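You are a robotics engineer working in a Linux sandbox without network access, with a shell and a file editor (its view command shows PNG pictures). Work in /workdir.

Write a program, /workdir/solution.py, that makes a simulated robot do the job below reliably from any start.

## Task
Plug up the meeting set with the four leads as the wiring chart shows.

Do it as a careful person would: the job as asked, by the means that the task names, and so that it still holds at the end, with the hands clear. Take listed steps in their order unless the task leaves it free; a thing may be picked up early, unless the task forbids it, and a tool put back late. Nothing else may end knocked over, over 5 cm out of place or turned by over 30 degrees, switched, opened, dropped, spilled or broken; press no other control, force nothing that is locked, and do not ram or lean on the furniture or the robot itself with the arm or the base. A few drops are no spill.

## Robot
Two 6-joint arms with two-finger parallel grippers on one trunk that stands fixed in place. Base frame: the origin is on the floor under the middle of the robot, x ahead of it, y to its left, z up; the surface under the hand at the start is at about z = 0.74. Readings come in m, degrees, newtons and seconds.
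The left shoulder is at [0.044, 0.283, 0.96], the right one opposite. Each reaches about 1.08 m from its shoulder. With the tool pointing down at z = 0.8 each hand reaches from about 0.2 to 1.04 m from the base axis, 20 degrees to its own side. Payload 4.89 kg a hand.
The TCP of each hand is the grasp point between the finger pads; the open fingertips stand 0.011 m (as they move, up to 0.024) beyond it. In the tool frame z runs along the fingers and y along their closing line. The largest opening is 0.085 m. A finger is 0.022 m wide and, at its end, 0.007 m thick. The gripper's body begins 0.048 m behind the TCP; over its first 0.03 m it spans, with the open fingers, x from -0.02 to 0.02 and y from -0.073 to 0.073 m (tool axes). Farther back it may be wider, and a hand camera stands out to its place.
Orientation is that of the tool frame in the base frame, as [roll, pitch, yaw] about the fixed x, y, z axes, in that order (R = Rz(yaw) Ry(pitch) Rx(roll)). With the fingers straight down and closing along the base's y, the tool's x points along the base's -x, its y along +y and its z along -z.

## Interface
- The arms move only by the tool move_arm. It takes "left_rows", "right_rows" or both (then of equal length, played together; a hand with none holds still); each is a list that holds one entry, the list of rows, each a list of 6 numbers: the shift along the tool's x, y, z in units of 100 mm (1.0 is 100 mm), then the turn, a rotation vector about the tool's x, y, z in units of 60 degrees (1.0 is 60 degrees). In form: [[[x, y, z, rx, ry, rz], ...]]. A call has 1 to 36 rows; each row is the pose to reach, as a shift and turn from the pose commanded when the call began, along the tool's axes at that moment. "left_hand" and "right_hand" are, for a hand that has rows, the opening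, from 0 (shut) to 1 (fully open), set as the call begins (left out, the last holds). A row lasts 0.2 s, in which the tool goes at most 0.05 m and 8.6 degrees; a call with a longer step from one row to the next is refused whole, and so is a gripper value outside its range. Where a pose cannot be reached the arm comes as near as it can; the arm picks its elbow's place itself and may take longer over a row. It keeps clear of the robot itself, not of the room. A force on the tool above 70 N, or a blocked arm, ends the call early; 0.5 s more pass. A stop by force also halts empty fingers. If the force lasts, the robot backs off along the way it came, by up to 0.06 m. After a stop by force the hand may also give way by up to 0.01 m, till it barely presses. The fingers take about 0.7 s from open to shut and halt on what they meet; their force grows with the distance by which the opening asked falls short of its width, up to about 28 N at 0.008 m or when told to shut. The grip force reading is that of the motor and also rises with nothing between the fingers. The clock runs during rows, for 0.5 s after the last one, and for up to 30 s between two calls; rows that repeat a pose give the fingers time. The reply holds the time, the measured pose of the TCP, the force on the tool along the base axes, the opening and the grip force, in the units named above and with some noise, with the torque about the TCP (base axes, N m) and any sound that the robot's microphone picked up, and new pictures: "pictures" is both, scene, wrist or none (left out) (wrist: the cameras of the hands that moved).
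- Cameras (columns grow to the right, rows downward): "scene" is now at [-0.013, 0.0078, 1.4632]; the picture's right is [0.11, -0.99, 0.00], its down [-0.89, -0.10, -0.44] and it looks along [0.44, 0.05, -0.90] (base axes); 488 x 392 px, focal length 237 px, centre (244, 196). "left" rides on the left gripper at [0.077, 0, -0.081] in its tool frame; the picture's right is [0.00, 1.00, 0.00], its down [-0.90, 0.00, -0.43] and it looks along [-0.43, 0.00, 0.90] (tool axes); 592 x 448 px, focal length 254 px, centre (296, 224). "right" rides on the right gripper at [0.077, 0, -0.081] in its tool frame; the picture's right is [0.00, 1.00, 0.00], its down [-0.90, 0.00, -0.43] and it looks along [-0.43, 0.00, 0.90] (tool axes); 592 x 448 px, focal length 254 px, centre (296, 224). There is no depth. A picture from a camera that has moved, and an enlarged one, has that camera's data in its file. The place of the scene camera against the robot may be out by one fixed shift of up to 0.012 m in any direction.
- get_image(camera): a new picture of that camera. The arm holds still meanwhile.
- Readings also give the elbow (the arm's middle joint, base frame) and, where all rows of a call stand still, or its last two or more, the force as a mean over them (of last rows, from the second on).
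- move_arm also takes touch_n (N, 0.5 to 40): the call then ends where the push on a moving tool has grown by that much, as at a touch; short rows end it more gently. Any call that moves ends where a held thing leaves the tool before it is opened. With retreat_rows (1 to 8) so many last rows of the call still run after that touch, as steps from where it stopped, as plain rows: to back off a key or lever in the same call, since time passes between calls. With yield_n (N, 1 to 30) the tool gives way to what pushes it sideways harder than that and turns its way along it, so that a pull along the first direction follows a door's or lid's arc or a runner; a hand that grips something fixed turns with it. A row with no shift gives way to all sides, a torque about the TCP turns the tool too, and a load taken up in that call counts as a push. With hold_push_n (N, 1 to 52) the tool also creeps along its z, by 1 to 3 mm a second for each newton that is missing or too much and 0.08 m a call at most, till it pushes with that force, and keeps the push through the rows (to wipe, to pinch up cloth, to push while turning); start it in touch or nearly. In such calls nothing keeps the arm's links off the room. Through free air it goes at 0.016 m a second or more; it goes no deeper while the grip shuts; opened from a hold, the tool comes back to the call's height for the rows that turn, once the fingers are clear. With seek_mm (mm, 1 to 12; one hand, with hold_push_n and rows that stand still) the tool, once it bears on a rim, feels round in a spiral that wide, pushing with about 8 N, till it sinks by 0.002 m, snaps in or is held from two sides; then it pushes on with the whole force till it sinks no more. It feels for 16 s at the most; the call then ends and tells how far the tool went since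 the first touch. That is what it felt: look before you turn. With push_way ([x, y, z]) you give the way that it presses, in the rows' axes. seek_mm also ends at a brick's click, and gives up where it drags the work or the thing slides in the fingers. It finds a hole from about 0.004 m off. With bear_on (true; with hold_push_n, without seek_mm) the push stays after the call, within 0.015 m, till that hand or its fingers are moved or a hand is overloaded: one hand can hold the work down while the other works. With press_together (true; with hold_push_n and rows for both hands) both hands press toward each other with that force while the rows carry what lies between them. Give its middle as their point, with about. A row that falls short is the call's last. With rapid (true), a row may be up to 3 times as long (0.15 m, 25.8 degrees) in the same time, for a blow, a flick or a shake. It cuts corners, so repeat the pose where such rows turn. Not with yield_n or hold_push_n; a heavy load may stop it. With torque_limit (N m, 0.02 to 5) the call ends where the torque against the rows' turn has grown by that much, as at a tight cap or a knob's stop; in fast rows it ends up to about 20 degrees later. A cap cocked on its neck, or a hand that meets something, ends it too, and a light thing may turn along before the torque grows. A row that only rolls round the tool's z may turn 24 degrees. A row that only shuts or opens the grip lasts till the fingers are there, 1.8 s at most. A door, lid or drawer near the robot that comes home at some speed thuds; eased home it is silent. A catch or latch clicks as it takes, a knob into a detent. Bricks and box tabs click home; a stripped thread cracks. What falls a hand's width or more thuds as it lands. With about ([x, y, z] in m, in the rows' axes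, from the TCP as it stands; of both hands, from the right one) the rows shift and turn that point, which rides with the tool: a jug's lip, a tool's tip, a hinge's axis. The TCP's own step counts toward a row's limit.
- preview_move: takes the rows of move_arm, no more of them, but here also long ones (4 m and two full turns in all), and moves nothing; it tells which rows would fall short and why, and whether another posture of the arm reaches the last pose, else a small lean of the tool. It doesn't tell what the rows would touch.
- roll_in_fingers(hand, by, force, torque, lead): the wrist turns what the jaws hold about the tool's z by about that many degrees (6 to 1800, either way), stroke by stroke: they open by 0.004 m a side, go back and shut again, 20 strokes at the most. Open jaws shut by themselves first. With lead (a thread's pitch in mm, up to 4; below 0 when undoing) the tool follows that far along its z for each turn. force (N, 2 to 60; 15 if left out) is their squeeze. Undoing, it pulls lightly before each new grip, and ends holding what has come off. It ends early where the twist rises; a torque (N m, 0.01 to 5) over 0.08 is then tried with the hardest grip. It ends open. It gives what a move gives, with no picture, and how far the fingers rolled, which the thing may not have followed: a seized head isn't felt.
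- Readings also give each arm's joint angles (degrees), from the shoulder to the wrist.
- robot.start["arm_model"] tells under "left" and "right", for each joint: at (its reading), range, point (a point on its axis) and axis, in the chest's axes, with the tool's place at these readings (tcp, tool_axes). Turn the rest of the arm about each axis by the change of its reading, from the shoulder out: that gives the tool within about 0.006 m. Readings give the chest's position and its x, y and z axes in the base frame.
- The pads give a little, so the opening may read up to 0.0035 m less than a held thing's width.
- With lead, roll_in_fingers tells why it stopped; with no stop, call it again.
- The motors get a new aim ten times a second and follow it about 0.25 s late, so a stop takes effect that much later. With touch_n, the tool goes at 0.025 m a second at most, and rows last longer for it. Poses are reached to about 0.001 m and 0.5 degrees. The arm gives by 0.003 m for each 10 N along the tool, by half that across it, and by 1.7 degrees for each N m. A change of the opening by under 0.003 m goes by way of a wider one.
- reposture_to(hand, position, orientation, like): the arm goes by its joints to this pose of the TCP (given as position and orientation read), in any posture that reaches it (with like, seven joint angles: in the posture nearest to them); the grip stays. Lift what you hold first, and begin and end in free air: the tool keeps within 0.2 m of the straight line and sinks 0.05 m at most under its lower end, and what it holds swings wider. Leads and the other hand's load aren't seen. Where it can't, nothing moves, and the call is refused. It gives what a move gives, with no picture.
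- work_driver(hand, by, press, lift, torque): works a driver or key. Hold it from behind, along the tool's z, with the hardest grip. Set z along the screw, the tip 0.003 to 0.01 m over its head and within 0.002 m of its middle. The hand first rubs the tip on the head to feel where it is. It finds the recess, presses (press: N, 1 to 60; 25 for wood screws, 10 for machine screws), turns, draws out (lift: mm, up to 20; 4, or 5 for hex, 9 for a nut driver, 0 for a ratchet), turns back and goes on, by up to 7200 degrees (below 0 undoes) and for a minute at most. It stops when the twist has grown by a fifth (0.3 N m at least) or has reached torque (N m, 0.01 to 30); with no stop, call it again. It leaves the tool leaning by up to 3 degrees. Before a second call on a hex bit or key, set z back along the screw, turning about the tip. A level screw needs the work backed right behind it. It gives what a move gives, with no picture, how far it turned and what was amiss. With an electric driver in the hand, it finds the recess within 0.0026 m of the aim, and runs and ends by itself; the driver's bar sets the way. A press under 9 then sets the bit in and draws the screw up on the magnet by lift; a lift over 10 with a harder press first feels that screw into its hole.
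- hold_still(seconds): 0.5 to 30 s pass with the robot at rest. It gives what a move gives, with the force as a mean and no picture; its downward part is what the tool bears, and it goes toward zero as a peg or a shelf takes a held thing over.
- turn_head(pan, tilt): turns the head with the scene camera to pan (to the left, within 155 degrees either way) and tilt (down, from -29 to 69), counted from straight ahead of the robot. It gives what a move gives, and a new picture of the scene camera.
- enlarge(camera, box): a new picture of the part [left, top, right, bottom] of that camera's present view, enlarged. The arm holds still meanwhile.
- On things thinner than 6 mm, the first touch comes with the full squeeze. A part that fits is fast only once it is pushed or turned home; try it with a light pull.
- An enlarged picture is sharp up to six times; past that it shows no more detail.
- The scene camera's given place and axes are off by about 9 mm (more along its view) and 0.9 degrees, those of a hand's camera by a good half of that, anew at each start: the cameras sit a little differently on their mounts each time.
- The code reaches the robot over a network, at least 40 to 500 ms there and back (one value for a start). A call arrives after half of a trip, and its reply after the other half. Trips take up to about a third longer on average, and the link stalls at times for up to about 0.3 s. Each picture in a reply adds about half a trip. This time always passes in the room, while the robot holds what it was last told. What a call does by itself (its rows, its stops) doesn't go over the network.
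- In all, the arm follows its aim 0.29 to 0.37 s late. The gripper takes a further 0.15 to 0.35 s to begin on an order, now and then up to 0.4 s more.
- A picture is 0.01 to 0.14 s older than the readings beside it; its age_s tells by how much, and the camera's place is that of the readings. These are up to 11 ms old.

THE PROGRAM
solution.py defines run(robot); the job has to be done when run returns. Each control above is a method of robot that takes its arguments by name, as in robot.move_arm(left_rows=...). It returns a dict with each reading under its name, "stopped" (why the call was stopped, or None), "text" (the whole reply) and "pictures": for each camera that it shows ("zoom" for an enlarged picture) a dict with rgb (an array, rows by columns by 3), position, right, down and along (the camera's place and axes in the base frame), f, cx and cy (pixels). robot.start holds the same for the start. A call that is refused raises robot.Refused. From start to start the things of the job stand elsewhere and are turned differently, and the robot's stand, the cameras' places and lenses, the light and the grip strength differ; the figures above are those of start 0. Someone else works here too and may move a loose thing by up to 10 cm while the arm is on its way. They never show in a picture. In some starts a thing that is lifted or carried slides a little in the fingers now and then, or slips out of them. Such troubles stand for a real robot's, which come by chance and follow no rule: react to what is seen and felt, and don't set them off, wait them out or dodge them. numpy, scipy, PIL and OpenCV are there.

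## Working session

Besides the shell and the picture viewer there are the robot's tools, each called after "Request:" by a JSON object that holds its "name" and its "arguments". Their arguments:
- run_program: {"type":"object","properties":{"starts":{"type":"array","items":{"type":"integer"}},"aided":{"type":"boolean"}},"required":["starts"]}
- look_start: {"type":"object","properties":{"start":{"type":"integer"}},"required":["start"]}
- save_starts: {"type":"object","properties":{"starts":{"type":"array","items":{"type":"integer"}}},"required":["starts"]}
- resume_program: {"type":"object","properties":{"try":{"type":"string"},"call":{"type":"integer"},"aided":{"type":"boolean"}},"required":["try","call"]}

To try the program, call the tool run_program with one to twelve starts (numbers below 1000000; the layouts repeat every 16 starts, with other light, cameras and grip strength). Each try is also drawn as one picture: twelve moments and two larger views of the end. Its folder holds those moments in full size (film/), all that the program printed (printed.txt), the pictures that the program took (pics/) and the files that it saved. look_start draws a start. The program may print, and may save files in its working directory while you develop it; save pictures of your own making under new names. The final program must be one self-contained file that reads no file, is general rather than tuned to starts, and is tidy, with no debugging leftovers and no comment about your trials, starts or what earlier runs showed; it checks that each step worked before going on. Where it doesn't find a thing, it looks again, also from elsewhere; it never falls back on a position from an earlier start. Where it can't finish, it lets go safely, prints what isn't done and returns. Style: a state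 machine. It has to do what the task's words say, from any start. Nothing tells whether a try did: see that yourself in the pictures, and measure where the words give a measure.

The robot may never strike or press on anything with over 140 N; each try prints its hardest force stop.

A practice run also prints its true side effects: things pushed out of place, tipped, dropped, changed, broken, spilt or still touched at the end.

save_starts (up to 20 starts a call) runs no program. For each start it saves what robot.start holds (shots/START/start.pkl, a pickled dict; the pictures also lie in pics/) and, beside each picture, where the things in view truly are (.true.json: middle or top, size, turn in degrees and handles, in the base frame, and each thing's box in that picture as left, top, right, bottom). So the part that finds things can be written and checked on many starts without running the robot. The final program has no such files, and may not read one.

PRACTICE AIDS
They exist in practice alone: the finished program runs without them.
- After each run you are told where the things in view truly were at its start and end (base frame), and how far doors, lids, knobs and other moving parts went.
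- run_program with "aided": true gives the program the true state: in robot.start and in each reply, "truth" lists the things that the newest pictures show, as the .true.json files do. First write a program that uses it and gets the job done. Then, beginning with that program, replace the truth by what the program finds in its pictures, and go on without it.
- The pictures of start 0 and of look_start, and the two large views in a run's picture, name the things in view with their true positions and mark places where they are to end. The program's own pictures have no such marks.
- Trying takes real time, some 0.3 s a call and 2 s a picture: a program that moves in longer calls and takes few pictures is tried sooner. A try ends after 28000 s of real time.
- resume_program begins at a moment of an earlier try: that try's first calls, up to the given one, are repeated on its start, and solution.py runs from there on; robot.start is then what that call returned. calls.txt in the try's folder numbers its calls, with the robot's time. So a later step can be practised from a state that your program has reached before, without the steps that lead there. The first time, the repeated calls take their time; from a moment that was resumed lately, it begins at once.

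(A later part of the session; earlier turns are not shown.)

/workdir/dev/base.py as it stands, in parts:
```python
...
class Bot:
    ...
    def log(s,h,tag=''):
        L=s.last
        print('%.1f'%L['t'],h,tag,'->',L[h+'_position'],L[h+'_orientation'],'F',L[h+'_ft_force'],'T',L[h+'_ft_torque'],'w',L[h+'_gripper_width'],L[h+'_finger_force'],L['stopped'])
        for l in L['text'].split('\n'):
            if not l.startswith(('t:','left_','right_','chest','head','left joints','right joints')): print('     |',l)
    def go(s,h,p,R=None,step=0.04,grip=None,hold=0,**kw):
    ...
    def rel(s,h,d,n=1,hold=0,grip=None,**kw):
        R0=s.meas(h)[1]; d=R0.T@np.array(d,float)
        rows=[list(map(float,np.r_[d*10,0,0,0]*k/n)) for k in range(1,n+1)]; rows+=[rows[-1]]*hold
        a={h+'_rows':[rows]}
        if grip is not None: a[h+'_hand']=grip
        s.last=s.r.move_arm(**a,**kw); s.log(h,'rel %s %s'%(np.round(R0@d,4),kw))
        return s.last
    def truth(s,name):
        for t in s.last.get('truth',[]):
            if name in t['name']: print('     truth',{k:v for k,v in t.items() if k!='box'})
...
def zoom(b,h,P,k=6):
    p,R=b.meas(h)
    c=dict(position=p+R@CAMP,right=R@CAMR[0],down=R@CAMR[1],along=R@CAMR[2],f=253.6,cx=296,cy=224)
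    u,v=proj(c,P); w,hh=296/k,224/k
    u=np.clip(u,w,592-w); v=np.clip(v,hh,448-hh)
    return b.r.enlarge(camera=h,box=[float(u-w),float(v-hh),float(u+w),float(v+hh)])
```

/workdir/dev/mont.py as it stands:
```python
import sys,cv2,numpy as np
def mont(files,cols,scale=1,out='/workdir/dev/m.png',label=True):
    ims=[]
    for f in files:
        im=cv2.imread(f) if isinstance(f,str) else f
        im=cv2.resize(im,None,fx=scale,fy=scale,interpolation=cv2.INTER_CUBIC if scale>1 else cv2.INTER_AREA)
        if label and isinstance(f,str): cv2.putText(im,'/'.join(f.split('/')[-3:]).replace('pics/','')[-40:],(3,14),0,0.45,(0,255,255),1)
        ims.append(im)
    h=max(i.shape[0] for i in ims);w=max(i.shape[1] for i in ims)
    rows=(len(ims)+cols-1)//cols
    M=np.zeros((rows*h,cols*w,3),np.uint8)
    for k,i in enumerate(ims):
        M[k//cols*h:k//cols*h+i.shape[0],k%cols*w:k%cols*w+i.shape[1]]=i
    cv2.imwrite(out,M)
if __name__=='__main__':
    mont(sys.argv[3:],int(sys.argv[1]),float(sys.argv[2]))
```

Request:
{"name": "run_program", "arguments": {"starts": [0], "aided": true}}

```text
start 0: the program ran to its end; ended at 47 s after 25 calls; force stops 1, the hardest at 70 N; side effects: yellow lead b is still touched; picture: runs/007_start0/film.png
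truly, at the start (base frame, m): blue lead middle [0.317, 0.065, 0.743]; blue plug middle [0.415, 0.101, 0.746], turned -85.0 degrees; blue plug middle [0.423, 0.011, 0.746], turned -85.0 degrees; yellow lead middle [0.237, 0.23, 0.743]; yellow plug middle [0.335, 0.28, 0.745], turned -87.0 degrees; yellow plug middle [0.34, 0.19, 0.745], turned -87.0 degrees; red lead middle [0.275, -0.165, 0.743]; red plug middle [0.385, -0.177, 0.745], turned -120.0 degrees; red plug middle [0.34, -0.255, 0.745], turned -120.0 degrees; green lead middle [0.236, -0.083, 0.745]; green plug middle [0.302, 0.006, 0.746], turned -60.0 degrees; green plug middle [0.347, -0.072, 0.746], turned -61.0 degrees; wiring chart middle [0.683, 0.0, 0.873], turned -103.0 degrees; grey travel mouse middle [0.51, -0.395, 0.751], turned -82.0 degrees
truly, at the end (base frame, m): blue lead middle [0.317, 0.065, 0.743]; blue plug middle [0.415, 0.101, 0.746], turned -85.0 degrees; blue plug middle [0.423, 0.011, 0.746], turned -85.0 degrees; yellow lead middle [0.308, 0.119, 0.752]; yellow plug middle [0.341, 0.265, 0.745], turned -31.0 degrees; yellow plug middle [0.429, 0.049, 0.772], turned -90.0 degrees; red lead middle [0.275, -0.165, 0.743]; red plug middle [0.385, -0.177, 0.745], turned -120.0 degrees; red plug middle [0.34, -0.255, 0.745], turned -120.0 degrees; green lead middle [0.236, -0.083, 0.745]; green plug middle [0.302, 0.006, 0.746], turned -60.0 degrees; green plug middle [0.347, -0.072, 0.746], turned -61.0 degrees; wiring chart middle [0.683, 0.0, 0.873], turned -103.0 degrees; blue mailer left inner wall middle [0.343, -0.401, 0.741], turned to 0.0 degrees (shut 90.0, open 0.0); grey travel mouse middle [0.51, -0.395, 0.751], turned -82.0 degrees; blue mailer left wall top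 middle [0.343, -0.435, 0.741], turned to 0.0 degrees (shut 90.0, open 0.0)
truly, parts that move: blue mailer left inner wall turns from 90 (shut) to 0 (open) degrees: 0 at the start, 0 to 0 on the way, 0 at the end; blue mailer left wall top turns from 90 (shut) to 0 (open) degrees: 0 at the start, 0 to 0 on the way, 0 at the end; blue mailer left back ear turns from 90 (shut) to 0 (open) degrees: 0 at the start, 0 to 0 on the way, 0 at the end; blue mailer left outer wall turns from 90 (shut) to 0 (open) degrees: -0 at the start, -0 to -0 on the way, -0 at the end
 left rel [-0.      0.0003 -0.    ] {} -> [0.4076, 0.0501, 0.7939] [180.0, 14.8, 179.8] F [0.1, 0.6, -0.1] T [-0.04, 0.01, -0.02] w 0.0167 27.8 None
32.5 left rel [ 0.     -0.0003  0.    ] {} -> [0.4076, 0.0512, 0.7939] [180.0, 14.8, 179.8] F [-0.2, -0.5, 0.3] T [0.01, 0.04, 0.01] w 0.0167 27.8 None
34.0 left rel [ 0.     -0.0003  0.    ] {} -> [0.4075, 0.05, 0.7938] [180.0, 14.8, 179.8] F [0.1, -0.4, 0.4] T [-0.01, 0.03, 0.0] w 0.0167 28.1 None
35.5 left rel [ 0.     -0.0003  0.    ] {} -> [0.4076, 0.05, 0.7939] [180.0, 14.8, 179.8] F [0.2, 0.4, -0.7] T [0.02, 0.02, 0.03] w 0.0167 28.1 None
37.0 left rel [ 0.     -0.0003  0.    ] {} -> [0.4086, 0.0504, 0.7939] [180.0, 14.8, 179.8] F [1.0, 0.1, 0.3] T [0.01, 0.04, -0.01] w 0.0167 27.0 None
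40.2 right go [ 0.41 -0.06  0.8 ] -> [0.4097, -0.1355, 0.8427] [172.3, 35.6, -114.0] F [-4.9, -1.4, 1.5] T [-0.05, -0.03, -0.19] w 0.085 0.1 stopped in row 13 (right hand): the force on the tool passed its limit at 70 N (the readings are from after the stop); the commanded pose is now the measured one
     | stops so far: 1, the hardest at 70 N
     | stopped in row 13 (right hand): the force on the tool passed its limit at 70 N (the readings are from after the stop); the commanded pose is now the measured one
42.8 left go [0.4076 0.049  0.794 ] -> [0.4077, 0.0484, 0.7936] [180.0, 14.8, 179.7] F [0.4, 0.2, 0.0] T [0.03, -0.01, 0.02] w 0.0167 27.8 None
     | stops so far: 1, the hardest at 70 N
45.5 left rel [ 0.025 -0.     0.   ] {'touch_n': 6, 'pictures': 'wrist'} -> [0.4214, 0.0491, 0.7935] [180.0, 15.0, 179.8] F [3.2, -0.3, -0.4] T [0.01, -0.03, 0.01] w 0.0167 27.9 stopped in row 9 (left hand): the force on the tool changed by as much as was asked; the commanded pose now lies on the row's line, as far along as the tool got
     | stops so far: 1, the hardest at 70 N
     | stopped in row 9 (left hand): the force on the tool changed by as much as was asked; the commanded pose now lies on the row's line, as far along as the tool got
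     truth {'name': 'yellow lead', 'centre': [0.308, 0.119, 0.752], 'corners': [[0.262, 0.15, 0.743], [0.3, 0.064, 0.755], [0.407, 0.049, 0.772], [0.329, 0.245, 0.746]], 'top_z': 0.772}
     truth {'name': 'yellow plug', 'centre': [0.341, 0.265, 0.745], 'size': [0.017, 0.011, 0.049], 'yaw': -31.0, 'tilt': 90, 'foot_top_z': [0.74, 0.751]}
     truth {'name': 'yellow plug', 'centre': [0.429, 0.049, 0.772], 'size': [0.017, 0.011, 0.049], 'yaw': -90.0, 'tilt': 90, 'foot_top_z': [0.766, 0.778]}
```

```bash
cd /workdir; d=$(ls -d runs/* | tail -1); cut -c1-220 $d/printed.txt; python3 dev/mont.py 3 0.9 $(ls $d/pics/*.png | sed -n 5,30p)
```

```text
2.6 right go [ 0.4 -0.4  1. ] -> [0.3973, -0.3992, 1.0022] [179.8, 0.1, -180.0] F [1.4, -0.7, 0.3] T [0.02, -0.04, -0.02] w 0.085 0.0 None
5.5 left go [0.3321 0.1897 0.8175] -> [0.3334, 0.1901, 0.8187] [179.9, 14.9, -177.3] F [-0.4, 0.1, 0.5] T [0.03, -0.03, 0.01] w 0.0341 0.1 None
8.3 left go [0.3321 0.1897 0.7675] -> [0.331, 0.1898, 0.766] [-180.0, 14.8, -176.8] F [0.6, 0.3, -0.2] T [0.01, 0.02, 0.0] w 0.0341 0.0 None
10.1 left go [0.3321 0.1897 0.7675] -> [0.3321, 0.1889, 0.767] [179.9, 15.3, -176.8] F [0.6, 0.6, -0.4] T [0.03, -0.03, -0.01] w 0.0341 0.1 None
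12.2 left rel [0. 0. 0.] {'pictures': 'wrist'} -> [0.3321, 0.1889, 0.7671] [179.9, 15.3, -176.8] F [0.1, 0.4, 0.1] T [0.0, 0.02, -0.01] w 0.0167 27.3 None
     truth {'name': 'yellow lead', 'centre': [0.237, 0.23, 0.743], 'corners': [[0.188, 0.263, 0.742], [0.187, 0.2, 0.742], [0.318, 0.188, 0.746], [0.312, 0.278, 0.745]], 'top_z': 0.746}
     truth {'name': 'yellow plug', 'centre': [0.335, 0.28, 0.745], 'size': [0.017, 0.011, 0.049], 'yaw': -87.0, 'tilt': 90, 'foot_top_z': [0.74, 0.751]}
     truth {'name': 'yellow plug', 'centre': [0.34, 0.189, 0.746], 'size': [0.017, 0.011, 0.049], 'yaw': -87.0, 'tilt': 90, 'foot_top_z': [0.74, 0.751]}
15.3 left go [0.3321 0.1897 0.8175] -> [0.3316, 0.1904, 0.8179] [-179.9, 15.0, -177.2] F [-0.2, -0.3, -0.2] T [0.0, -0.02, -0.01] w 0.0167 28.0 None
     truth {'name': 'yellow lead', 'centre': [0.238, 0.228, 0.76], 'corners': [[0.193, 0.263, 0.743], [0.188, 0.201, 0.756], [0.317, 0.19, 0.797], [0.312, 0.278, 0.746]], 'top_z': 0.797}
     truth {'name': 'yellow plug', 'centre': [0.335, 0.28, 0.745], 'size': [0.017, 0.011, 0.049], 'yaw': -87.0, 'tilt': 90, 'foot_top_z': [0.74, 0.751]}
     truth {'name': 'yellow plug', 'centre': [0.34, 0.191, 0.797], 'size': [0.017, 0.011, 0.049], 'yaw': -88.0, 'tilt': 90, 'foot_top_z': [0.791, 0.802]}
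18.7 left go [0.3876 0.049  0.804 ] -> [0.388, 0.0481, 0.8034] [-179.7, 14.9, -180.0] F [-1.0, -0.6, -0.4] T [0.0, 0.0, 0.02] w 0.0167 27.5 None
     truth {'name': 'yellow lead', 'centre': [0.288, 0.126, 0.754], 'corners': [[0.249, 0.163, 0.742], [0.271, 0.072, 0.757], [0.374, 0.048, 0.782], [0.327, 0.25, 0.746]], 'top_z': 0.782}
     truth {'name': 'yellow plug', 'centre': [0.34, 0.268, 0.745], 'size': [0.017, 0.011, 0.049], 'yaw': -36.0, 'tilt': 90, 'foot_top_z': [0.74, 0.751]}
     truth {'name': 'yellow plug', 'centre': [0.396, 0.048, 0.782], 'size': [0.017, 0.011, 0.049], 'yaw': -90.0, 'tilt': 90, 'foot_top_z': [0.776, 0.788]}
20.8 left go [0.4076 0.049  0.794 ] -> [0.4076, 0.049, 0.7953] [179.7, 15.3, 179.9] F [-0.3, -0.3, -0.5] T [0.01, -0.04, 0.0] w 0.0167 27.9 None
22.6 left go [0.4076 0.049  0.794 ] -> [0.4075, 0.0491, 0.7942] [-180.0, 14.8, -179.7] F [0.2, 0.0, 0.6] T [0.04, 0.02, 0.02] w 0.0167 27.4 None
24.3 left go [0.4076 0.049  0.794 ] -> [0.4077, 0.0493, 0.793] [180.0, 14.8, 179.8] F [-0.4, -0.3, -0.2] T [0.01, -0.01, 0.0] w 0.0167 27.9 None
     truth {'name': 'yellow lead', 'centre': [0.299, 0.122, 0.751], 'corners': [[0.256, 0.156, 0.742], [0.287, 0.067, 0.754], [0.393, 0.049, 0.772], [0.328, 0.247, 0.746]], 'top_z': 0.772}
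     truth {'name': 'yellow plug', 'centre': [0.34, 0.266, 0.745], 'size': [0.017, 0.011, 0.049], 'yaw': -33.0, 'tilt': 90, 'foot_top_z': [0.74, 0.751]}
     truth {'name': 'yellow plug', 'centre': [0.416, 0.049, 0.772], 'size': [0.017, 0.011, 0.049], 'yaw': -90.0, 'tilt': 90, 'foot_top_z': [0.766, 0.777]}
26.4 left rel [-0.      0.0003 -0.    ] {} -> [0.4077, 0.0493, 0.7931] [180.0, 14.8, 179.8] F [-0.4, 0.2, -0.5] T [-0.01, -0.01, 0.0] w 0.0167 27.8 None
27.9 left rel [-0.      0.0003 -0.    ] {} -> [0.4076, 0.0501, 0.7939] [180.0, 14.8, 179.8] F [0.4, -0.5, 0.0] T [0.01, 0.0, -0.06] w 0.0167 27.3 None
29.4 left rel [-0.      0.0003 -0.    ] {} -> [0.4076, 0.0501, 0.7939] [180.0, 14.8, 179.8] F [0.6, -0.1, -0.3] T [0.03, 0.0, 0.02] w 0.0167 27.5 None
30.9 left rel [-0.      0.0003 -0.    ] {} -> [0.4076, 0.0501, 0.7939] [180.0, 14.8, 179.8] F [0.1, 0.6, -0.1] T [-0.04, 0.01, -0.02] w 0.0167 27.8 None
32.5 left rel [ 0.     -0.0003  0.    ] {} -> [0.4076, 0.0512, 0.7939] [180.0, 14.8, 179.8] F [-0.2, -0.5, 0.3] T [0.01, 0.04, 0.01] w 0.0167 27.8 None
34.0 left rel [ 0.     -0.0003  0.    ] {} -> [0.4075, 0.05, 0.7938] [180.0, 14.8, 179.8] F [0.1, -0.4, 0.4] T [-0.01, 0.03, 0.0] w 0.0167 28.1 None
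35.5 left rel [ 0.     -0.0003  0.    ] {} -> [0.4076, 0.05, 0.7939] [180.0, 14.8, 179.8] F [0.2, 0.4, -0.7] T [0.02, 0.02, 0.03] w 0.0167 28.1 None
37.0 left rel [ 0.     -0.0003  0.    ] {} -> [0.4086, 0.0504, 0.7939] [180.0, 14.8, 179.8] F [1.0, 0.1, 0.3] T [0.01, 0.04, -0.01] w 0.0167 27.0 None
40.2 right go [ 0.41 -0.06  0.8 ] -> [0.4097, -0.1355, 0.8427] [172.3, 35.6, -114.0] F [-4.9, -1.4, 1.5] T [-0.05, -0.03, -0.19] w 0.085 0.1 stopped in row 13 (right hand): the force on the tool passed its limit at 70 N 
     | stops so far: 1, the hardest at 70 N
     | stopped in row 13 (right hand): the force on the tool passed its limit at 70 N (the readings are from after the stop); the commanded pose is now the measured one
42.8 left go [0.4076 0.049  0.794 ] -> [0.4077, 0.0484, 0.7936] [180.0, 14.8, 179.7] F [0.4, 0.2, 0.0] T [0.03, -0.01, 0.02] w 0.0167 27.8 None
     | stops so far: 1, the hardest at 70 N
45.5 left rel [ 0.025 -0.     0.   ] {'touch_n': 6, 'pictures': 'wrist'} -> [0.4214, 0.0491, 0.7935] [180.0, 15.0, 179.8] F [3.2, -0.3, -0.4] T [0.01, -0.03, 0.01] w 0.0167 27.9 stopped in row 9 (left hand): the force on
     | stops so far: 1, the hardest at 70 N
     | stopped in row 9 (left hand): the force on the tool changed by as much as was asked; the commanded pose now lies on the row's line, as far along as the tool got
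     truth {'name': 'yellow lead', 'centre': [0.308, 0.119, 0.752], 'corners': [[0.262, 0.15, 0.743], [0.3, 0.064, 0.755], [0.407, 0.049, 0.772], [0.329, 0.245, 0.746]], 'top_z': 0.772}
     truth {'name': 'yellow plug', 'centre': [0.341, 0.265, 0.745], 'size': [0.017, 0.011, 0.049], 'yaw': -31.0, 'tilt': 90, 'foot_top_z': [0.74, 0.751]}
     truth {'name': 'yellow plug', 'centre': [0.429, 0.049, 0.772], 'size': [0.017, 0.011, 0.049], 'yaw': -90.0, 'tilt': 90, 'foot_top_z': [0.766, 0.778]}
```

View /workdir/dev/m.png

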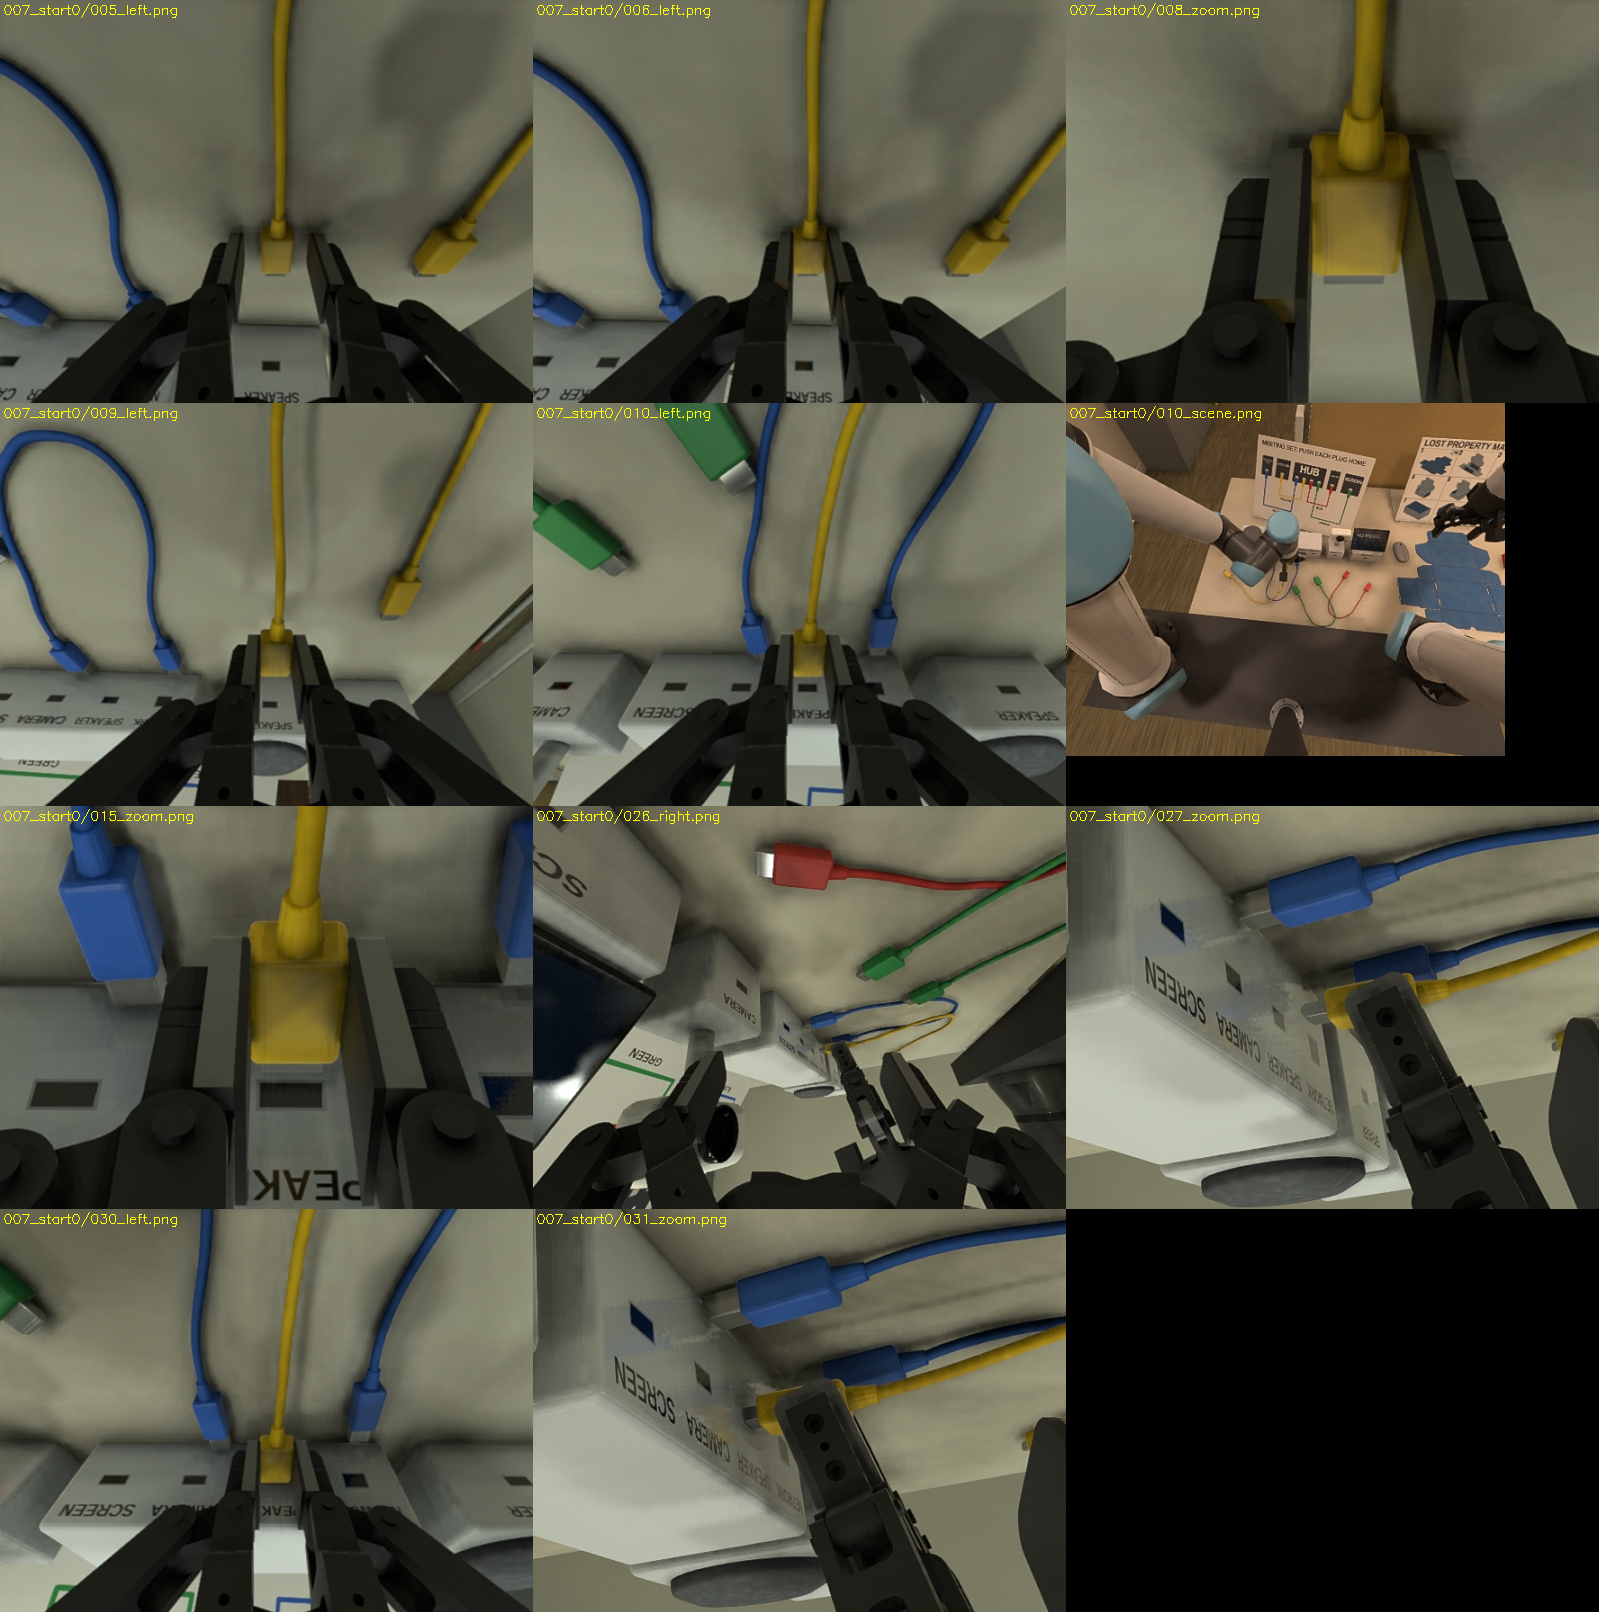

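```bash
cd /workdir; sed -i "s/L\[h+'_finger_force'\],L\['stopped'\])/L[h+'_finger_force'],(L['stopped'] or '')[:70])/; s/'right joints')): print/'right joints','stop')): print/" dev/base.py; cat dev/base.py > solution.py; cat >> solution.py <<'E'
def run(robot):
    b=Bot(robot); h='left'
    S=np.array([0.45,0.049,0.772])
    for i in range(9):
        b.rel(h,[0.0015,0,0],n=1,hold=2)
        if b.last['left_ft_force'][0]>30 or b.last['left_ft_force'][0]<-30: break
    r=zoom(b,'right',S+[-0.02,0,0],4);b.last['truth']=r['truth'];b.truth('yellow plug')
    print(b.last.keys())
    for i in range(9):
        b.rel(h,[-0.0015,0,0],n=1,hold=2)
    r=zoom(b,'right',S+[-0.02,0,0],4);b.last['truth']=r['truth'];b.truth('yellow plug')
E
```

```text
(no output)
```

Request:
{"name": "resume_program", "arguments": {"try": "007_start0", "call": 24, "aided": true}}

```text
start 0: the program ran to its end; ended at 76 s after 20 calls; force stops 1, the hardest at 70 N; side effects: yellow lead b is still touched; picture: runs/008_start0/film.png
truly, at the start (base frame, m): blue lead middle [0.317, 0.065, 0.743]; blue plug middle [0.415, 0.101, 0.746], turned -85.0 degrees; blue plug middle [0.423, 0.011, 0.746], turned -85.0 degrees; yellow lead middle [0.237, 0.23, 0.743]; yellow plug middle [0.335, 0.28, 0.745], turned -87.0 degrees; yellow plug middle [0.34, 0.19, 0.745], turned -87.0 degrees; red lead middle [0.275, -0.165, 0.743]; red plug middle [0.385, -0.177, 0.745], turned -120.0 degrees; red plug middle [0.34, -0.255, 0.745], turned -120.0 degrees; green lead middle [0.236, -0.083, 0.745]; green plug middle [0.302, 0.006, 0.746], turned -60.0 degrees; green plug middle [0.347, -0.072, 0.746], turned -61.0 degrees; wiring chart middle [0.683, 0.0, 0.873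], turned -103.0 degrees; grey travel mouse middle [0.51, -0.395, 0.751], turned -82.0 degrees
truly, at the end (base frame, m): blue lead middle [0.317, 0.065, 0.743]; blue plug middle [0.415, 0.101, 0.746], turned -85.0 degrees; blue plug middle [0.423, 0.011, 0.746], turned -85.0 degrees; yellow lead middle [0.306, 0.117, 0.751]; yellow plug middle [0.34, 0.263, 0.745], turned -29.0 degrees; yellow plug middle [0.426, 0.048, 0.772], turned -90.0 degrees; red lead middle [0.275, -0.165, 0.743]; red plug middle [0.385, -0.177, 0.745], turned -120.0 degrees; red plug middle [0.34, -0.255, 0.745], turned -120.0 degrees; green lead middle [0.236, -0.083, 0.745]; green plug middle [0.302, 0.006, 0.746], turned -60.0 degrees; green plug middle [0.347, -0.072, 0.746], turned -61.0 degrees; wiring chart middle [0.683, 0.0, 0.873], turned -103.0 degrees; blue mailer left inner wall middle [0.343, -0.401, 0.741], turned to 0.0 degrees (shut 90.0, open 0.0); grey travel mouse middle [0.51, -0.395, 0.751], turned -82.0 degrees; blue mailer left wall top middle [0.343, -0.435, 0.741], turned to 0.0 degrees (shut 90.0, open 0.0)
truly, parts that move: blue mailer left inner wall turns from 90 (shut) to 0 (open) degrees: 0 at the start, 0 to 0 on the way, 0 at the end; blue mailer left wall top turns from 90 (shut) to 0 (open) degrees: 0 at the start, 0 to 0 on the way, 0 at the end; blue mailer left back ear turns from 90 (shut) to 0 (open) degrees: 0 at the start, 0 to 0 on the way, 0 at the end; blue mailer left outer wall turns from 90 (shut) to 0 (open) degrees: -0 at the start, -0 to -0 on the way, -0 at the end
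] w 0.0169 27.8 
     truth {'name': 'yellow plug', 'centre': [0.34, 0.263, 0.745], 'size': [0.017, 0.011, 0.049], 'yaw': -29.0, 'tilt': 90, 'foot_top_z': [0.74, 0.751]}
     truth {'name': 'yellow plug', 'centre': [0.435, 0.049, 0.772], 'size': [0.017, 0.011, 0.049], 'yaw': -90.0, 'tilt': 90, 'foot_top_z': [0.766, 0.777]}
dict_keys(['stopped', 'text', 't', 'left_position', 'left_orientation', 'left_ft_force', 'left_mean force', 'left_ft_torque', 'left_gripper_width', 'left_finger_force', 'left_joint angles', 'left_elbow', 'right_position', 'right_orientation', 'right_ft_force', 'right_mean force', 'right_ft_torque', 'right_gripper_width', 'right_finger_force', 'right_joint angles', 'right_elbow', "left joints allow a turn about the tool's z of", 'chest position', 'chest axes', 'head pan, tilt', 'stops so far', 'truth', 'pictures'])
61.6 left rel [-0.0015  0.      0.    ] {} -> [0.4267, 0.049, 0.7934] [-179.9, 14.7, 179.8] F [-8.8, 0.7, 3.9] T [-0.03, 0.09, 0.01] w 0.0169 27.6 
63.4 left rel [-0.0015  0.     -0.    ] {} -> [0.4266, 0.0489, 0.7933] [180.0, 15.0, 179.9] F [-3.1, 3.1, 2.7] T [0.04, 0.0, 0.07] w 0.0169 28.2 
65.0 left rel [-0.0015 -0.      0.    ] {} -> [0.4265, 0.049, 0.7932] [-179.9, 15.1, 179.8] F [1.2, 1.0, 3.0] T [0.01, -0.08, 0.03] w 0.0169 27.5 
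66.8 left rel [-0.0015 -0.     -0.    ] {} -> [0.4265, 0.049, 0.7932] [-179.9, 15.3, 179.8] F [3.8, 0.1, 3.1] T [0.01, -0.11, -0.01] w 0.0169 27.3 
68.5 left rel [-0.0015 -0.      0.    ] {} -> [0.4257, 0.0489, 0.7933] [-179.9, 15.4, 179.9] F [8.0, 1.2, -0.1] T [0.01, -0.18, 0.0] w 0.0169 28.1 
70.3 left rel [-0.0015  0.     -0.    ] {} -> [0.4242, 0.0488, 0.793] [-179.8, 15.6, -180.0] F [8.0, 2.0, 1.4] T [0.02, -0.23, 0.04] w 0.0169 27.9 
72.1 left rel [-0.0015 -0.     -0.    ] {} -> [0.423, 0.0488, 0.7931] [-179.9, 15.7, -180.0] F [8.2, 2.6, 1.8] T [0.05, -0.19, 0.04] w 0.0169 27.0 
73.8 left rel [-0.0015  0.     -0.    ] {} -> [0.419, 0.0483, 0.7934] [-179.9, 15.1, 179.9] F [-0.2, 0.6, 1.1] T [0.01, -0.09, 0.04] w 0.0169 27.5 
     | heard: pop
75.7 left rel [-0.0015  0.      0.    ] {} -> [0.4176, 0.0483, 0.7934] [-179.8, 15.1, 179.9] F [-0.2, -0.2, 0.1] T [0.02, 0.0, 0.01] w 0.0169 27.5 
     truth {'name': 'yellow plug', 'centre': [0.34, 0.263, 0.745], 'size': [0.017, 0.011, 0.049], 'yaw': -29.0, 'tilt': 90, 'foot_top_z': [0.74, 0.751]}
     truth {'name': 'yellow plug', 'centre': [0.426, 0.048, 0.772], 'size': [0.017, 0.011, 0.049], 'yaw': -90.0, 'tilt': 91, 'foot_top_z': [0.766, 0.778]}
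```

```bash
cd /workdir; d=$(ls -d runs/* | tail -1); cut -c1-220 $d/printed.txt; python3 dev/mont.py 3 0.9 $(ls $d/pics/*zoom.png | tail -2)
```

```text
45.5 left rel [ 0.0015  0.     -0.    ] {} -> [0.4183, 0.0484, 0.7935] [-179.9, 15.1, 179.7] F [-1.9, 0.0, 3.6] T [-0.01, -0.08, 0.0] w 0.0169 27.9 
47.2 left rel [ 0.0015  0.     -0.    ] {} -> [0.4191, 0.0484, 0.7935] [-179.9, 15.1, 179.7] F [-3.3, 0.0, 4.0] T [-0.01, -0.08, 0.01] w 0.0169 28.0 
48.9 left rel [ 0.0015  0.     -0.    ] {} -> [0.42, 0.0486, 0.7937] [-179.9, 14.8, 179.7] F [-4.4, -0.5, 2.4] T [0.03, 0.06, -0.02] w 0.0169 27.2 
50.7 left rel [ 0.0015 -0.      0.    ] {} -> [0.4214, 0.049, 0.7937] [-179.9, 14.8, 179.7] F [-6.9, 0.1, 4.8] T [0.0, 0.04, 0.0] w 0.0169 27.8 
52.4 left rel [ 0.0015 -0.      0.    ] {} -> [0.4217, 0.0488, 0.7937] [-180.0, 14.8, 179.8] F [-7.6, 2.4, 4.2] T [0.08, 0.03, 0.08] w 0.0169 27.5 
54.1 left rel [0.0015 0.     0.    ] {} -> [0.4226, 0.0489, 0.7936] [-180.0, 14.7, 179.8] F [-11.5, 2.5, 4.9] T [0.05, 0.08, 0.04] w 0.0169 27.4 
55.8 left rel [ 0.0015  0.     -0.    ] {} -> [0.4247, 0.0491, 0.7936] [-179.8, 14.8, 179.7] F [-8.0, -0.2, 3.6] T [-0.03, 0.05, -0.05] w 0.0169 27.8 
57.6 left rel [ 0.0015 -0.     -0.    ] {} -> [0.4267, 0.049, 0.7934] [-179.9, 14.7, 179.8] F [-9.8, 1.3, 4.2] T [-0.01, 0.09, 0.06] w 0.0169 27.9 
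     | heard: snap
59.3 left rel [ 0.0015 -0.      0.    ] {} -> [0.4268, 0.0489, 0.7935] [-180.0, 14.6, 179.8] F [-11.7, 1.9, 4.1] T [0.04, 0.14, 0.09] w 0.0169 27.8 
     truth {'name': 'yellow plug', 'centre': [0.34, 0.263, 0.745], 'size': [0.017, 0.011, 0.049], 'yaw': -29.0, 'tilt': 90, 'foot_top_z': [0.74, 0.751]}
     truth {'name': 'yellow plug', 'centre': [0.435, 0.049, 0.772], 'size': [0.017, 0.011, 0.049], 'yaw': -90.0, 'tilt': 90, 'foot_top_z': [0.766, 0.777]}
dict_keys(['stopped', 'text', 't', 'left_position', 'left_orientation', 'left_ft_force', 'left_mean force', 'left_ft_torque', 'left_gripper_width', 'left_finger_force', 'left_joint angles', 'left_elbow', 'right_position'
61.6 left rel [-0.0015  0.      0.    ] {} -> [0.4267, 0.049, 0.7934] [-179.9, 14.7, 179.8] F [-8.8, 0.7, 3.9] T [-0.03, 0.09, 0.01] w 0.0169 27.6 
63.4 left rel [-0.0015  0.     -0.    ] {} -> [0.4266, 0.0489, 0.7933] [180.0, 15.0, 179.9] F [-3.1, 3.1, 2.7] T [0.04, 0.0, 0.07] w 0.0169 28.2 
65.0 left rel [-0.0015 -0.      0.    ] {} -> [0.4265, 0.049, 0.7932] [-179.9, 15.1, 179.8] F [1.2, 1.0, 3.0] T [0.01, -0.08, 0.03] w 0.0169 27.5 
66.8 left rel [-0.0015 -0.     -0.    ] {} -> [0.4265, 0.049, 0.7932] [-179.9, 15.3, 179.8] F [3.8, 0.1, 3.1] T [0.01, -0.11, -0.01] w 0.0169 27.3 
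68.5 left rel [-0.0015 -0.      0.    ] {} -> [0.4257, 0.0489, 0.7933] [-179.9, 15.4, 179.9] F [8.0, 1.2, -0.1] T [0.01, -0.18, 0.0] w 0.0169 28.1 
70.3 left rel [-0.0015  0.     -0.    ] {} -> [0.4242, 0.0488, 0.793] [-179.8, 15.6, -180.0] F [8.0, 2.0, 1.4] T [0.02, -0.23, 0.04] w 0.0169 27.9 
72.1 left rel [-0.0015 -0.     -0.    ] {} -> [0.423, 0.0488, 0.7931] [-179.9, 15.7, -180.0] F [8.2, 2.6, 1.8] T [0.05, -0.19, 0.04] w 0.0169 27.0 
73.8 left rel [-0.0015  0.     -0.    ] {} -> [0.419, 0.0483, 0.7934] [-179.9, 15.1, 179.9] F [-0.2, 0.6, 1.1] T [0.01, -0.09, 0.04] w 0.0169 27.5 
     | heard: pop
75.7 left rel [-0.0015  0.      0.    ] {} -> [0.4176, 0.0483, 0.7934] [-179.8, 15.1, 179.9] F [-0.2, -0.2, 0.1] T [0.02, 0.0, 0.01] w 0.0169 27.5 
     truth {'name': 'yellow plug', 'centre': [0.34, 0.263, 0.745], 'size': [0.017, 0.011, 0.049], 'yaw': -29.0, 'tilt': 90, 'foot_top_z': [0.74, 0.751]}
     truth {'name': 'yellow plug', 'centre': [0.426, 0.048, 0.772], 'size': [0.017, 0.011, 0.049], 'yaw': -90.0, 'tilt': 91, 'foot_top_z': [0.766, 0.778]}
```

View /workdir/dev/m.png

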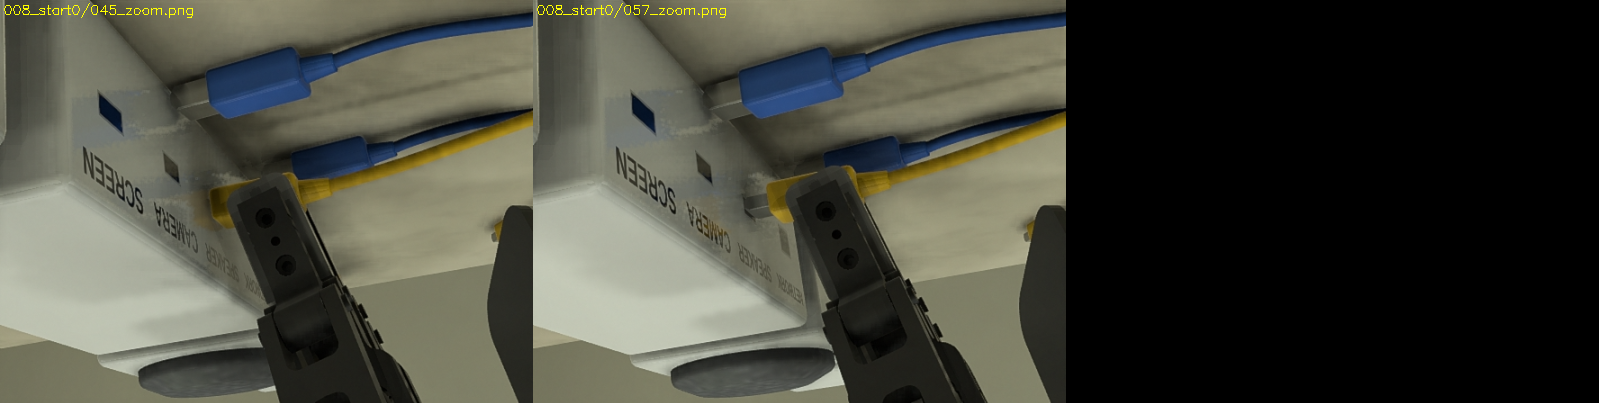

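```bash
cd /workdir; mkdir -p src; cat > src/a_head.py <<'E'
"""Plug up the meeting set: four leads, eight sockets, as the wiring chart shows.

Lengths are in metres and angles in degrees unless a name says otherwise.
"""
import itertools
from dataclasses import dataclass, field, replace

import cv2
import numpy as np
from scipy import ndimage
from scipy.optimize import least_squares
from scipy.spatial.transform import Rotation

# ---------------------------------------------------------------- the robot

HANDS = ("left", "right")
SIDE = {"left": 1.0, "right": -1.0}
UP = np.array([0.0, 0.0, 1.0])
FULL_OPENING = 0.085
FINGER_REACH = 0.0245          # from the TCP to the ends of nearly shut fingers
FINGER_HALF_WIDTH = 0.011
WRIST_BEHIND = 0.242           # from the TCP back to the middle of the wrist
CAMERA_ON_TOOL = np.array([0.077, 0.0, -0.081])
CAMERA_AXES_ON_TOOL = np.array([[0.0, -0.9027, -0.4303], [1.0, 0.0, 0.0], [0.0, -0.4303, 0.9027]])
NOMINAL_TABLE = 0.74

# ---------------------------------------------------------------- the meeting set

SOCKET_HEIGHT = 0.032          # above the table
# Along the row of devices from the middle of the hub, from left to right.
SOCKET_PLACES = np.array([0.275, 0.170, 0.072, 0.024, -0.024, -0.072, -0.155, -0.267])
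SOCKET_NAMES = ("network box", "speaker", "hub port 1", "hub port 2", "hub port 3", "hub port 4",
                "camera", "screen")
COLOURS = ("blue", "yellow", "red", "green")


class Trouble(Exception):
    """A step did not work."""


class OutOfReach(Trouble):
    """The arm fell short of a pose."""


# ---------------------------------------------------------------- geometry

def turn(axis, degrees):
    return Rotation.from_euler(axis, degrees, degrees=True).as_matrix()


def wrap(degrees):
    return (degrees + 180.0) % 360.0 - 180.0


def heading(degrees):
    return np.array([np.cos(np.radians(degrees)), np.sin(np.radians(degrees)), 0.0])


TOOL_DOWN = np.diag([-1.0, 1.0, -1.0])


@dataclass(frozen=True)
class Pose:
    """A pose of the tool. At yaw 0 its camera is on the robot's side and looks ahead; a lean
    takes the wrist back toward that side; a roll tips the closing line out of the level."""
    place: np.ndarray
    yaw: float = 0.0
    lean: float = 0.0
    roll: float = 0.0

    @property
    def axes(self):
        return turn("z", self.yaw) @ turn("x", self.roll) @ turn("y", -self.lean) @ TOOL_DOWN

    @property
    def angles(self):
        return np.array([self.yaw, self.lean, self.roll])

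    def shifted(self, by):
        return replace(self, place=self.place + by)

    def at_height(self, z):
        return replace(self, place=np.array([self.place[0], self.place[1], z]))

    def toward(self, other, share):
        return Pose(self.place + share * (other.place - self.place),
                    *(self.angles + share * (other.angles - self.angles)))

    @staticmethod
    def from_axes(place, axes, near_yaw):
        yaw, roll, pitch = Rotation.from_matrix(axes @ TOOL_DOWN).as_euler("ZXY", degrees=True)
        return Pose(np.array(place, float), near_yaw + wrap(yaw - near_yaw), -pitch, roll)


class View:
    """A picture with its camera. `fault` is the camera's error in its own axes: shift (3),
    turn in radians (3) and share of the focal length."""

    def __init__(self, picture, fault=np.zeros(7)):
        self.picture = picture
        self.rgb = np.asarray(picture["rgb"])
        left, _, right = np.linalg.svd(np.stack([picture[k] for k in ("right", "down", "along")], 1))
        axes = left @ right
        self.place = np.asarray(picture["position"]) + axes @ fault[:3]
        self.axes = axes @ Rotation.from_rotvec(fault[3:6]).as_matrix()
        self.focal = picture["f"] * (1.0 + fault[6])
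        self.centre = np.array([picture["cx"], picture["cy"]], float)
        self.size = np.array(self.rgb.shape[1::-1])

    def project(self, points):
        local = (np.asarray(points) - self.place) @ self.axes
        return self.centre + self.focal * local[..., :2] / np.maximum(local[..., 2:], 1e-4)

    def ray(self, pixels):
        flat = (np.asarray(pixels, float) - self.centre) / self.focal
        return np.concatenate([flat, np.ones_like(flat[..., :1])], -1) @ self.axes.T

    def on_level(self, pixels, z):
        ray = self.ray(pixels)
        return self.place + ray * (z - self.place[2]) / ray[..., 2:]

    def shows(self, pixels, margin=0.0):
        return np.all((pixels >= margin) & (pixels <= self.size - margin), axis=-1)

    def sample(self, image, pixels):
        """The values of an image of this view at a two-dimensional array of pixel places."""
        grid = np.clip(pixels - 0.5, -1e4, 1e4).astype(np.float32)
        return cv2.remap(image, grid[..., 0], grid[..., 1], cv2.INTER_LINEAR, borderMode=cv2.BORDER_REPLICATE)

    def box_round(self, points, most_zoom=6.0):
        """The box, of the picture's own shape, to enlarge so that it holds these points."""
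        pixels = self.project(points).reshape(-1, 2)
        low, high = pixels.min(0), pixels.max(0)
        half = self.size / 2 * np.clip(((high - low) / self.size).max(), 1 / most_zoom, 1.0)
        middle = np.clip((low + high) / 2, half, self.size - half)
        return [float(v) for v in (*(middle - half), *(middle + half))]


def box_corners(low, high):
    return np.array(list(itertools.product(*zip(low, high))), float)


@dataclass(frozen=True)
class Row:
    """The frame of the devices: the origin is on the hub's face amid its sockets, x runs into
    the faces and y to the left."""
    origin: np.ndarray
    yaw: float

    @property
    def axes(self):
        return turn("z", self.yaw)

    @property
    def table(self):
        return self.origin[2] - SOCKET_HEIGHT

    def to_base(self, local):
        return self.origin + np.asarray(local, float) @ self.axes.T

    def to_local(self, points):
        return (np.asarray(points) - self.origin) @ self.axes

    def sockets(self):
        return self.to_base(np.outer(SOCKET_PLACES, [0.0, 1.0, 0.0]))


E
cat > src/b_rig.py <<'E'
# ---------------------------------------------------------------- arms and cameras

class Rig:
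    """The robot's controls, in poses of the base frame."""
    MOST_ROWS = 36

    def __init__(self, robot):
        self.robot = robot
        self.reading = robot.start
        self.yaw = dict.fromkeys(HANDS, 0.0)
        self.fault = {camera: np.zeros(7) for camera in (*HANDS, "scene")}
        self.latest = {}
        self.heard = ""

    def pose(self, hand):
        axes = Rotation.from_euler("xyz", self.reading[hand + "_orientation"], degrees=True).as_matrix()
        return Pose.from_axes(self.reading[hand + "_position"], axes, self.yaw[hand])

    def opening(self, hand):
        return self.reading[hand + "_gripper_width"]

    def force(self, hand):
        return np.array(self.reading.get(hand + "_mean force", self.reading[hand + "_ft_force"]), float)

    @staticmethod
    def _row(start, pose):
        shift = start.axes.T @ (pose.place - start.place)
        twist = Rotation.from_matrix(start.axes.T @ pose.axes).as_rotvec(degrees=True)
        return [float(v) for v in (*shift * 10.0, *twist / 60.0)]

    @staticmethod
    def _steps(start, poses, stride):
        steps = []
        for goal in poses:
            count = int(max(1, np.ceil(np.linalg.norm(goal.place - start.place) / stride),
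                            np.ceil(np.abs(goal.angles - start.angles).sum() / 8.0)))
            steps += [start.toward(goal, k / count) for k in range(1, count + 1)]
            start = goal
        return steps

    def _call(self, **arguments):
        try:
            self.reading = self.robot.move_arm(**arguments)
        except self.robot.Refused as refusal:
            raise Trouble(f"a move was refused: {refusal}") from refusal
        self.latest.update(self.reading.get("pictures") or {})
        self.heard += " ".join(line for line in self.reading["text"].splitlines() if line.startswith("heard"))

    def move(self, paths, stride=0.04, rest=1, opening=None, look=False, touch=None):
        """Lead each hand in `paths` through its poses. Tells whether a touch ended the move."""
        steps = {hand: self._steps(self.pose(hand), poses, stride) for hand, poses in paths.items()}
        count = max(map(len, steps.values())) + rest
        steps = {hand: poses + poses[-1:] * (count - len(poses)) for hand, poses in steps.items()}
        per_call = int(np.ceil(count / np.ceil(count / 20)))
        if count <= self.MOST_ROWS and all(np.ptp([p.yaw for p in poses]) < 150 for poses in steps.values()):
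            per_call = count
        for first in range(0, count, per_call):
            arguments = {}
            for hand, poses in steps.items():
                start = self.pose(hand)
                part = poses[first:first + per_call]
                part = self._steps(start, part[:1], 0.045) + part[1:]
                arguments[hand + "_rows"] = [self._row(start, pose) for pose in part]
                if opening and hand in opening:
                    arguments[hand + "_hand"] = float(np.clip(opening[hand] / FULL_OPENING, 0.0, 1.0))
            longest = max(len(arguments[hand + "_rows"]) for hand in steps)
            for hand in steps:
                rows = arguments[hand + "_rows"]
                arguments[hand + "_rows"] = [rows + rows[-1:] * (longest - len(rows))]
            if look and first + per_call >= count:
                arguments["pictures"] = "wrist"
            if touch:
                arguments["touch_n"] = touch
            self._call(**arguments)
            for hand, poses in steps.items():
                self.yaw[hand] = poses[min(first + per_call // 2, count - 1)].yaw
                self.yaw[hand] = self.pose(hand).yaw
            stopped = self.reading["stopped"]
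            if stopped and touch and "as was asked" in stopped:
                return True
            if "out of reach" in self.reading["text"]:
                raise OutOfReach("the arm fell short")
            if stopped:
                raise Trouble(stopped)
        return False

    def go(self, hand, *poses, opening=None, **options):
        return self.move({hand: list(poses)}, opening=None if opening is None else {hand: opening}, **options)

    def settle(self, hand, pose, within=0.0006, tries=3):
        """Take out what the arm stays short of a pose."""
        for _ in range(tries):
            if np.linalg.norm(self.pose(hand).place - pose.place) <= within:
                return
            self.go(hand, pose, rest=1)

    def reaches(self, hand, poses):
        start = self.pose(hand)
        steps = []
        for goal in poses:
            last = steps[-1] if steps else start
            count = int(max(1, np.ceil(abs(goal.yaw - last.yaw) / 60.0)))
            steps += [last.toward(goal, k / count) for k in range(1, count + 1)]
        try:
            reply = self.robot.preview_move(**{hand + "_rows": [[self._row(start, pose) for pose in steps]]})
        except self.robot.Refused:
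            return False
        return "fall short" not in reply["text"]

    def view(self, camera):
        """The picture that the last looking move or head turn brought."""
        return View(self.latest[camera], self.fault[camera])

    def look(self, camera):
        self.latest.update(self.robot.get_image(camera=camera)["pictures"])
        return self.view(camera)

    def turn_head(self, pan, tilt):
        self.reading = self.robot.turn_head(pan=pan, tilt=tilt)
        self.latest.update(self.reading["pictures"])

    def enlarge(self, camera, points, most_zoom=6.0):
        """An enlarged picture of these points of the base frame."""
        if camera == "scene":
            whole = self.view(camera)
        else:
            pose = self.pose(camera)
            right, down, along = (pose.axes @ CAMERA_AXES_ON_TOOL).T
            whole = View({**self.robot.start["pictures"][camera], "right": right, "down": down, "along": along,
                          "position": pose.place + pose.axes @ CAMERA_ON_TOOL}, self.fault[camera])
        reply = self.robot.enlarge(camera=camera, box=whole.box_round(points, most_zoom))
        return View(reply["pictures"]["zoom"], self.fault[camera])


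E
cat > dev/collect.py <<'E'
def aim(target, yaw, lean, distance):
    axes = Pose(np.zeros(3), yaw, lean).axes
    camera = target - distance * (axes @ CAMERA_AXES_ON_TOOL)[:, 2]
    return Pose(camera - axes @ CAMERA_ON_TOOL, yaw, lean)
def run(robot):
    rig=Rig(robot)
    m=[t for t in robot.start['truth'] if 'mouse' in t['name']][0]['centre']
    row=Row(np.array([m[0]-0.06,m[1]+0.42,0.772]),0.0)
    park={h:Pose(np.array([0.40,0.55*SIDE[h],1.08])) for h in HANDS}
    rig.move({h:[rig.pose(h).at_height(1.1),park[h]] for h in HANDS})
    rig.turn_head(0,52)
    rig.enlarge('scene',box_corners([0.38,-0.5,0.772],[0.8,0.42,0.772]))
    rig.enlarge('scene',row.to_base([[0.1,0.38,0],[0.1,-0.38,0],[0.42,0.38,0.25],[0.42,-0.38,0.25],[0.25,0.38,0.25],[0.25,-0.38,0.25]]))
    for h in HANDS:
        s=SIDE[h]
        for yaw,lean,d,dy in ((0,20,0.30,0.0),(35,15,0.22,0.05),(30,35,0.2,0.0),(0,35,0.17,0.0),(-30,35,0.2,0.0),(-35,15,0.22,-0.05),(0,8,0.2,0)):
            p=aim(row.to_base([0,dy*s,0.0]),yaw*s,lean,d)
            try: rig.go(h,p,rest=2,look=True)
            except Trouble as e: print(h,yaw,lean,e,rig.reading['text'][-300:])
        rig.go(h,Pose(row.to_base([-0.12,0.1*s,0.22])),park[h])
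    rig.move({h:[Pose(row.to_base([-0.13,0.19*SIDE[h],0.23]))] for h in HANDS},look=True)
    print(rig.reading['text'])
E
cat src/a_head.py src/b_rig.py dev/collect.py > solution.py
```

```text
(no output)
```

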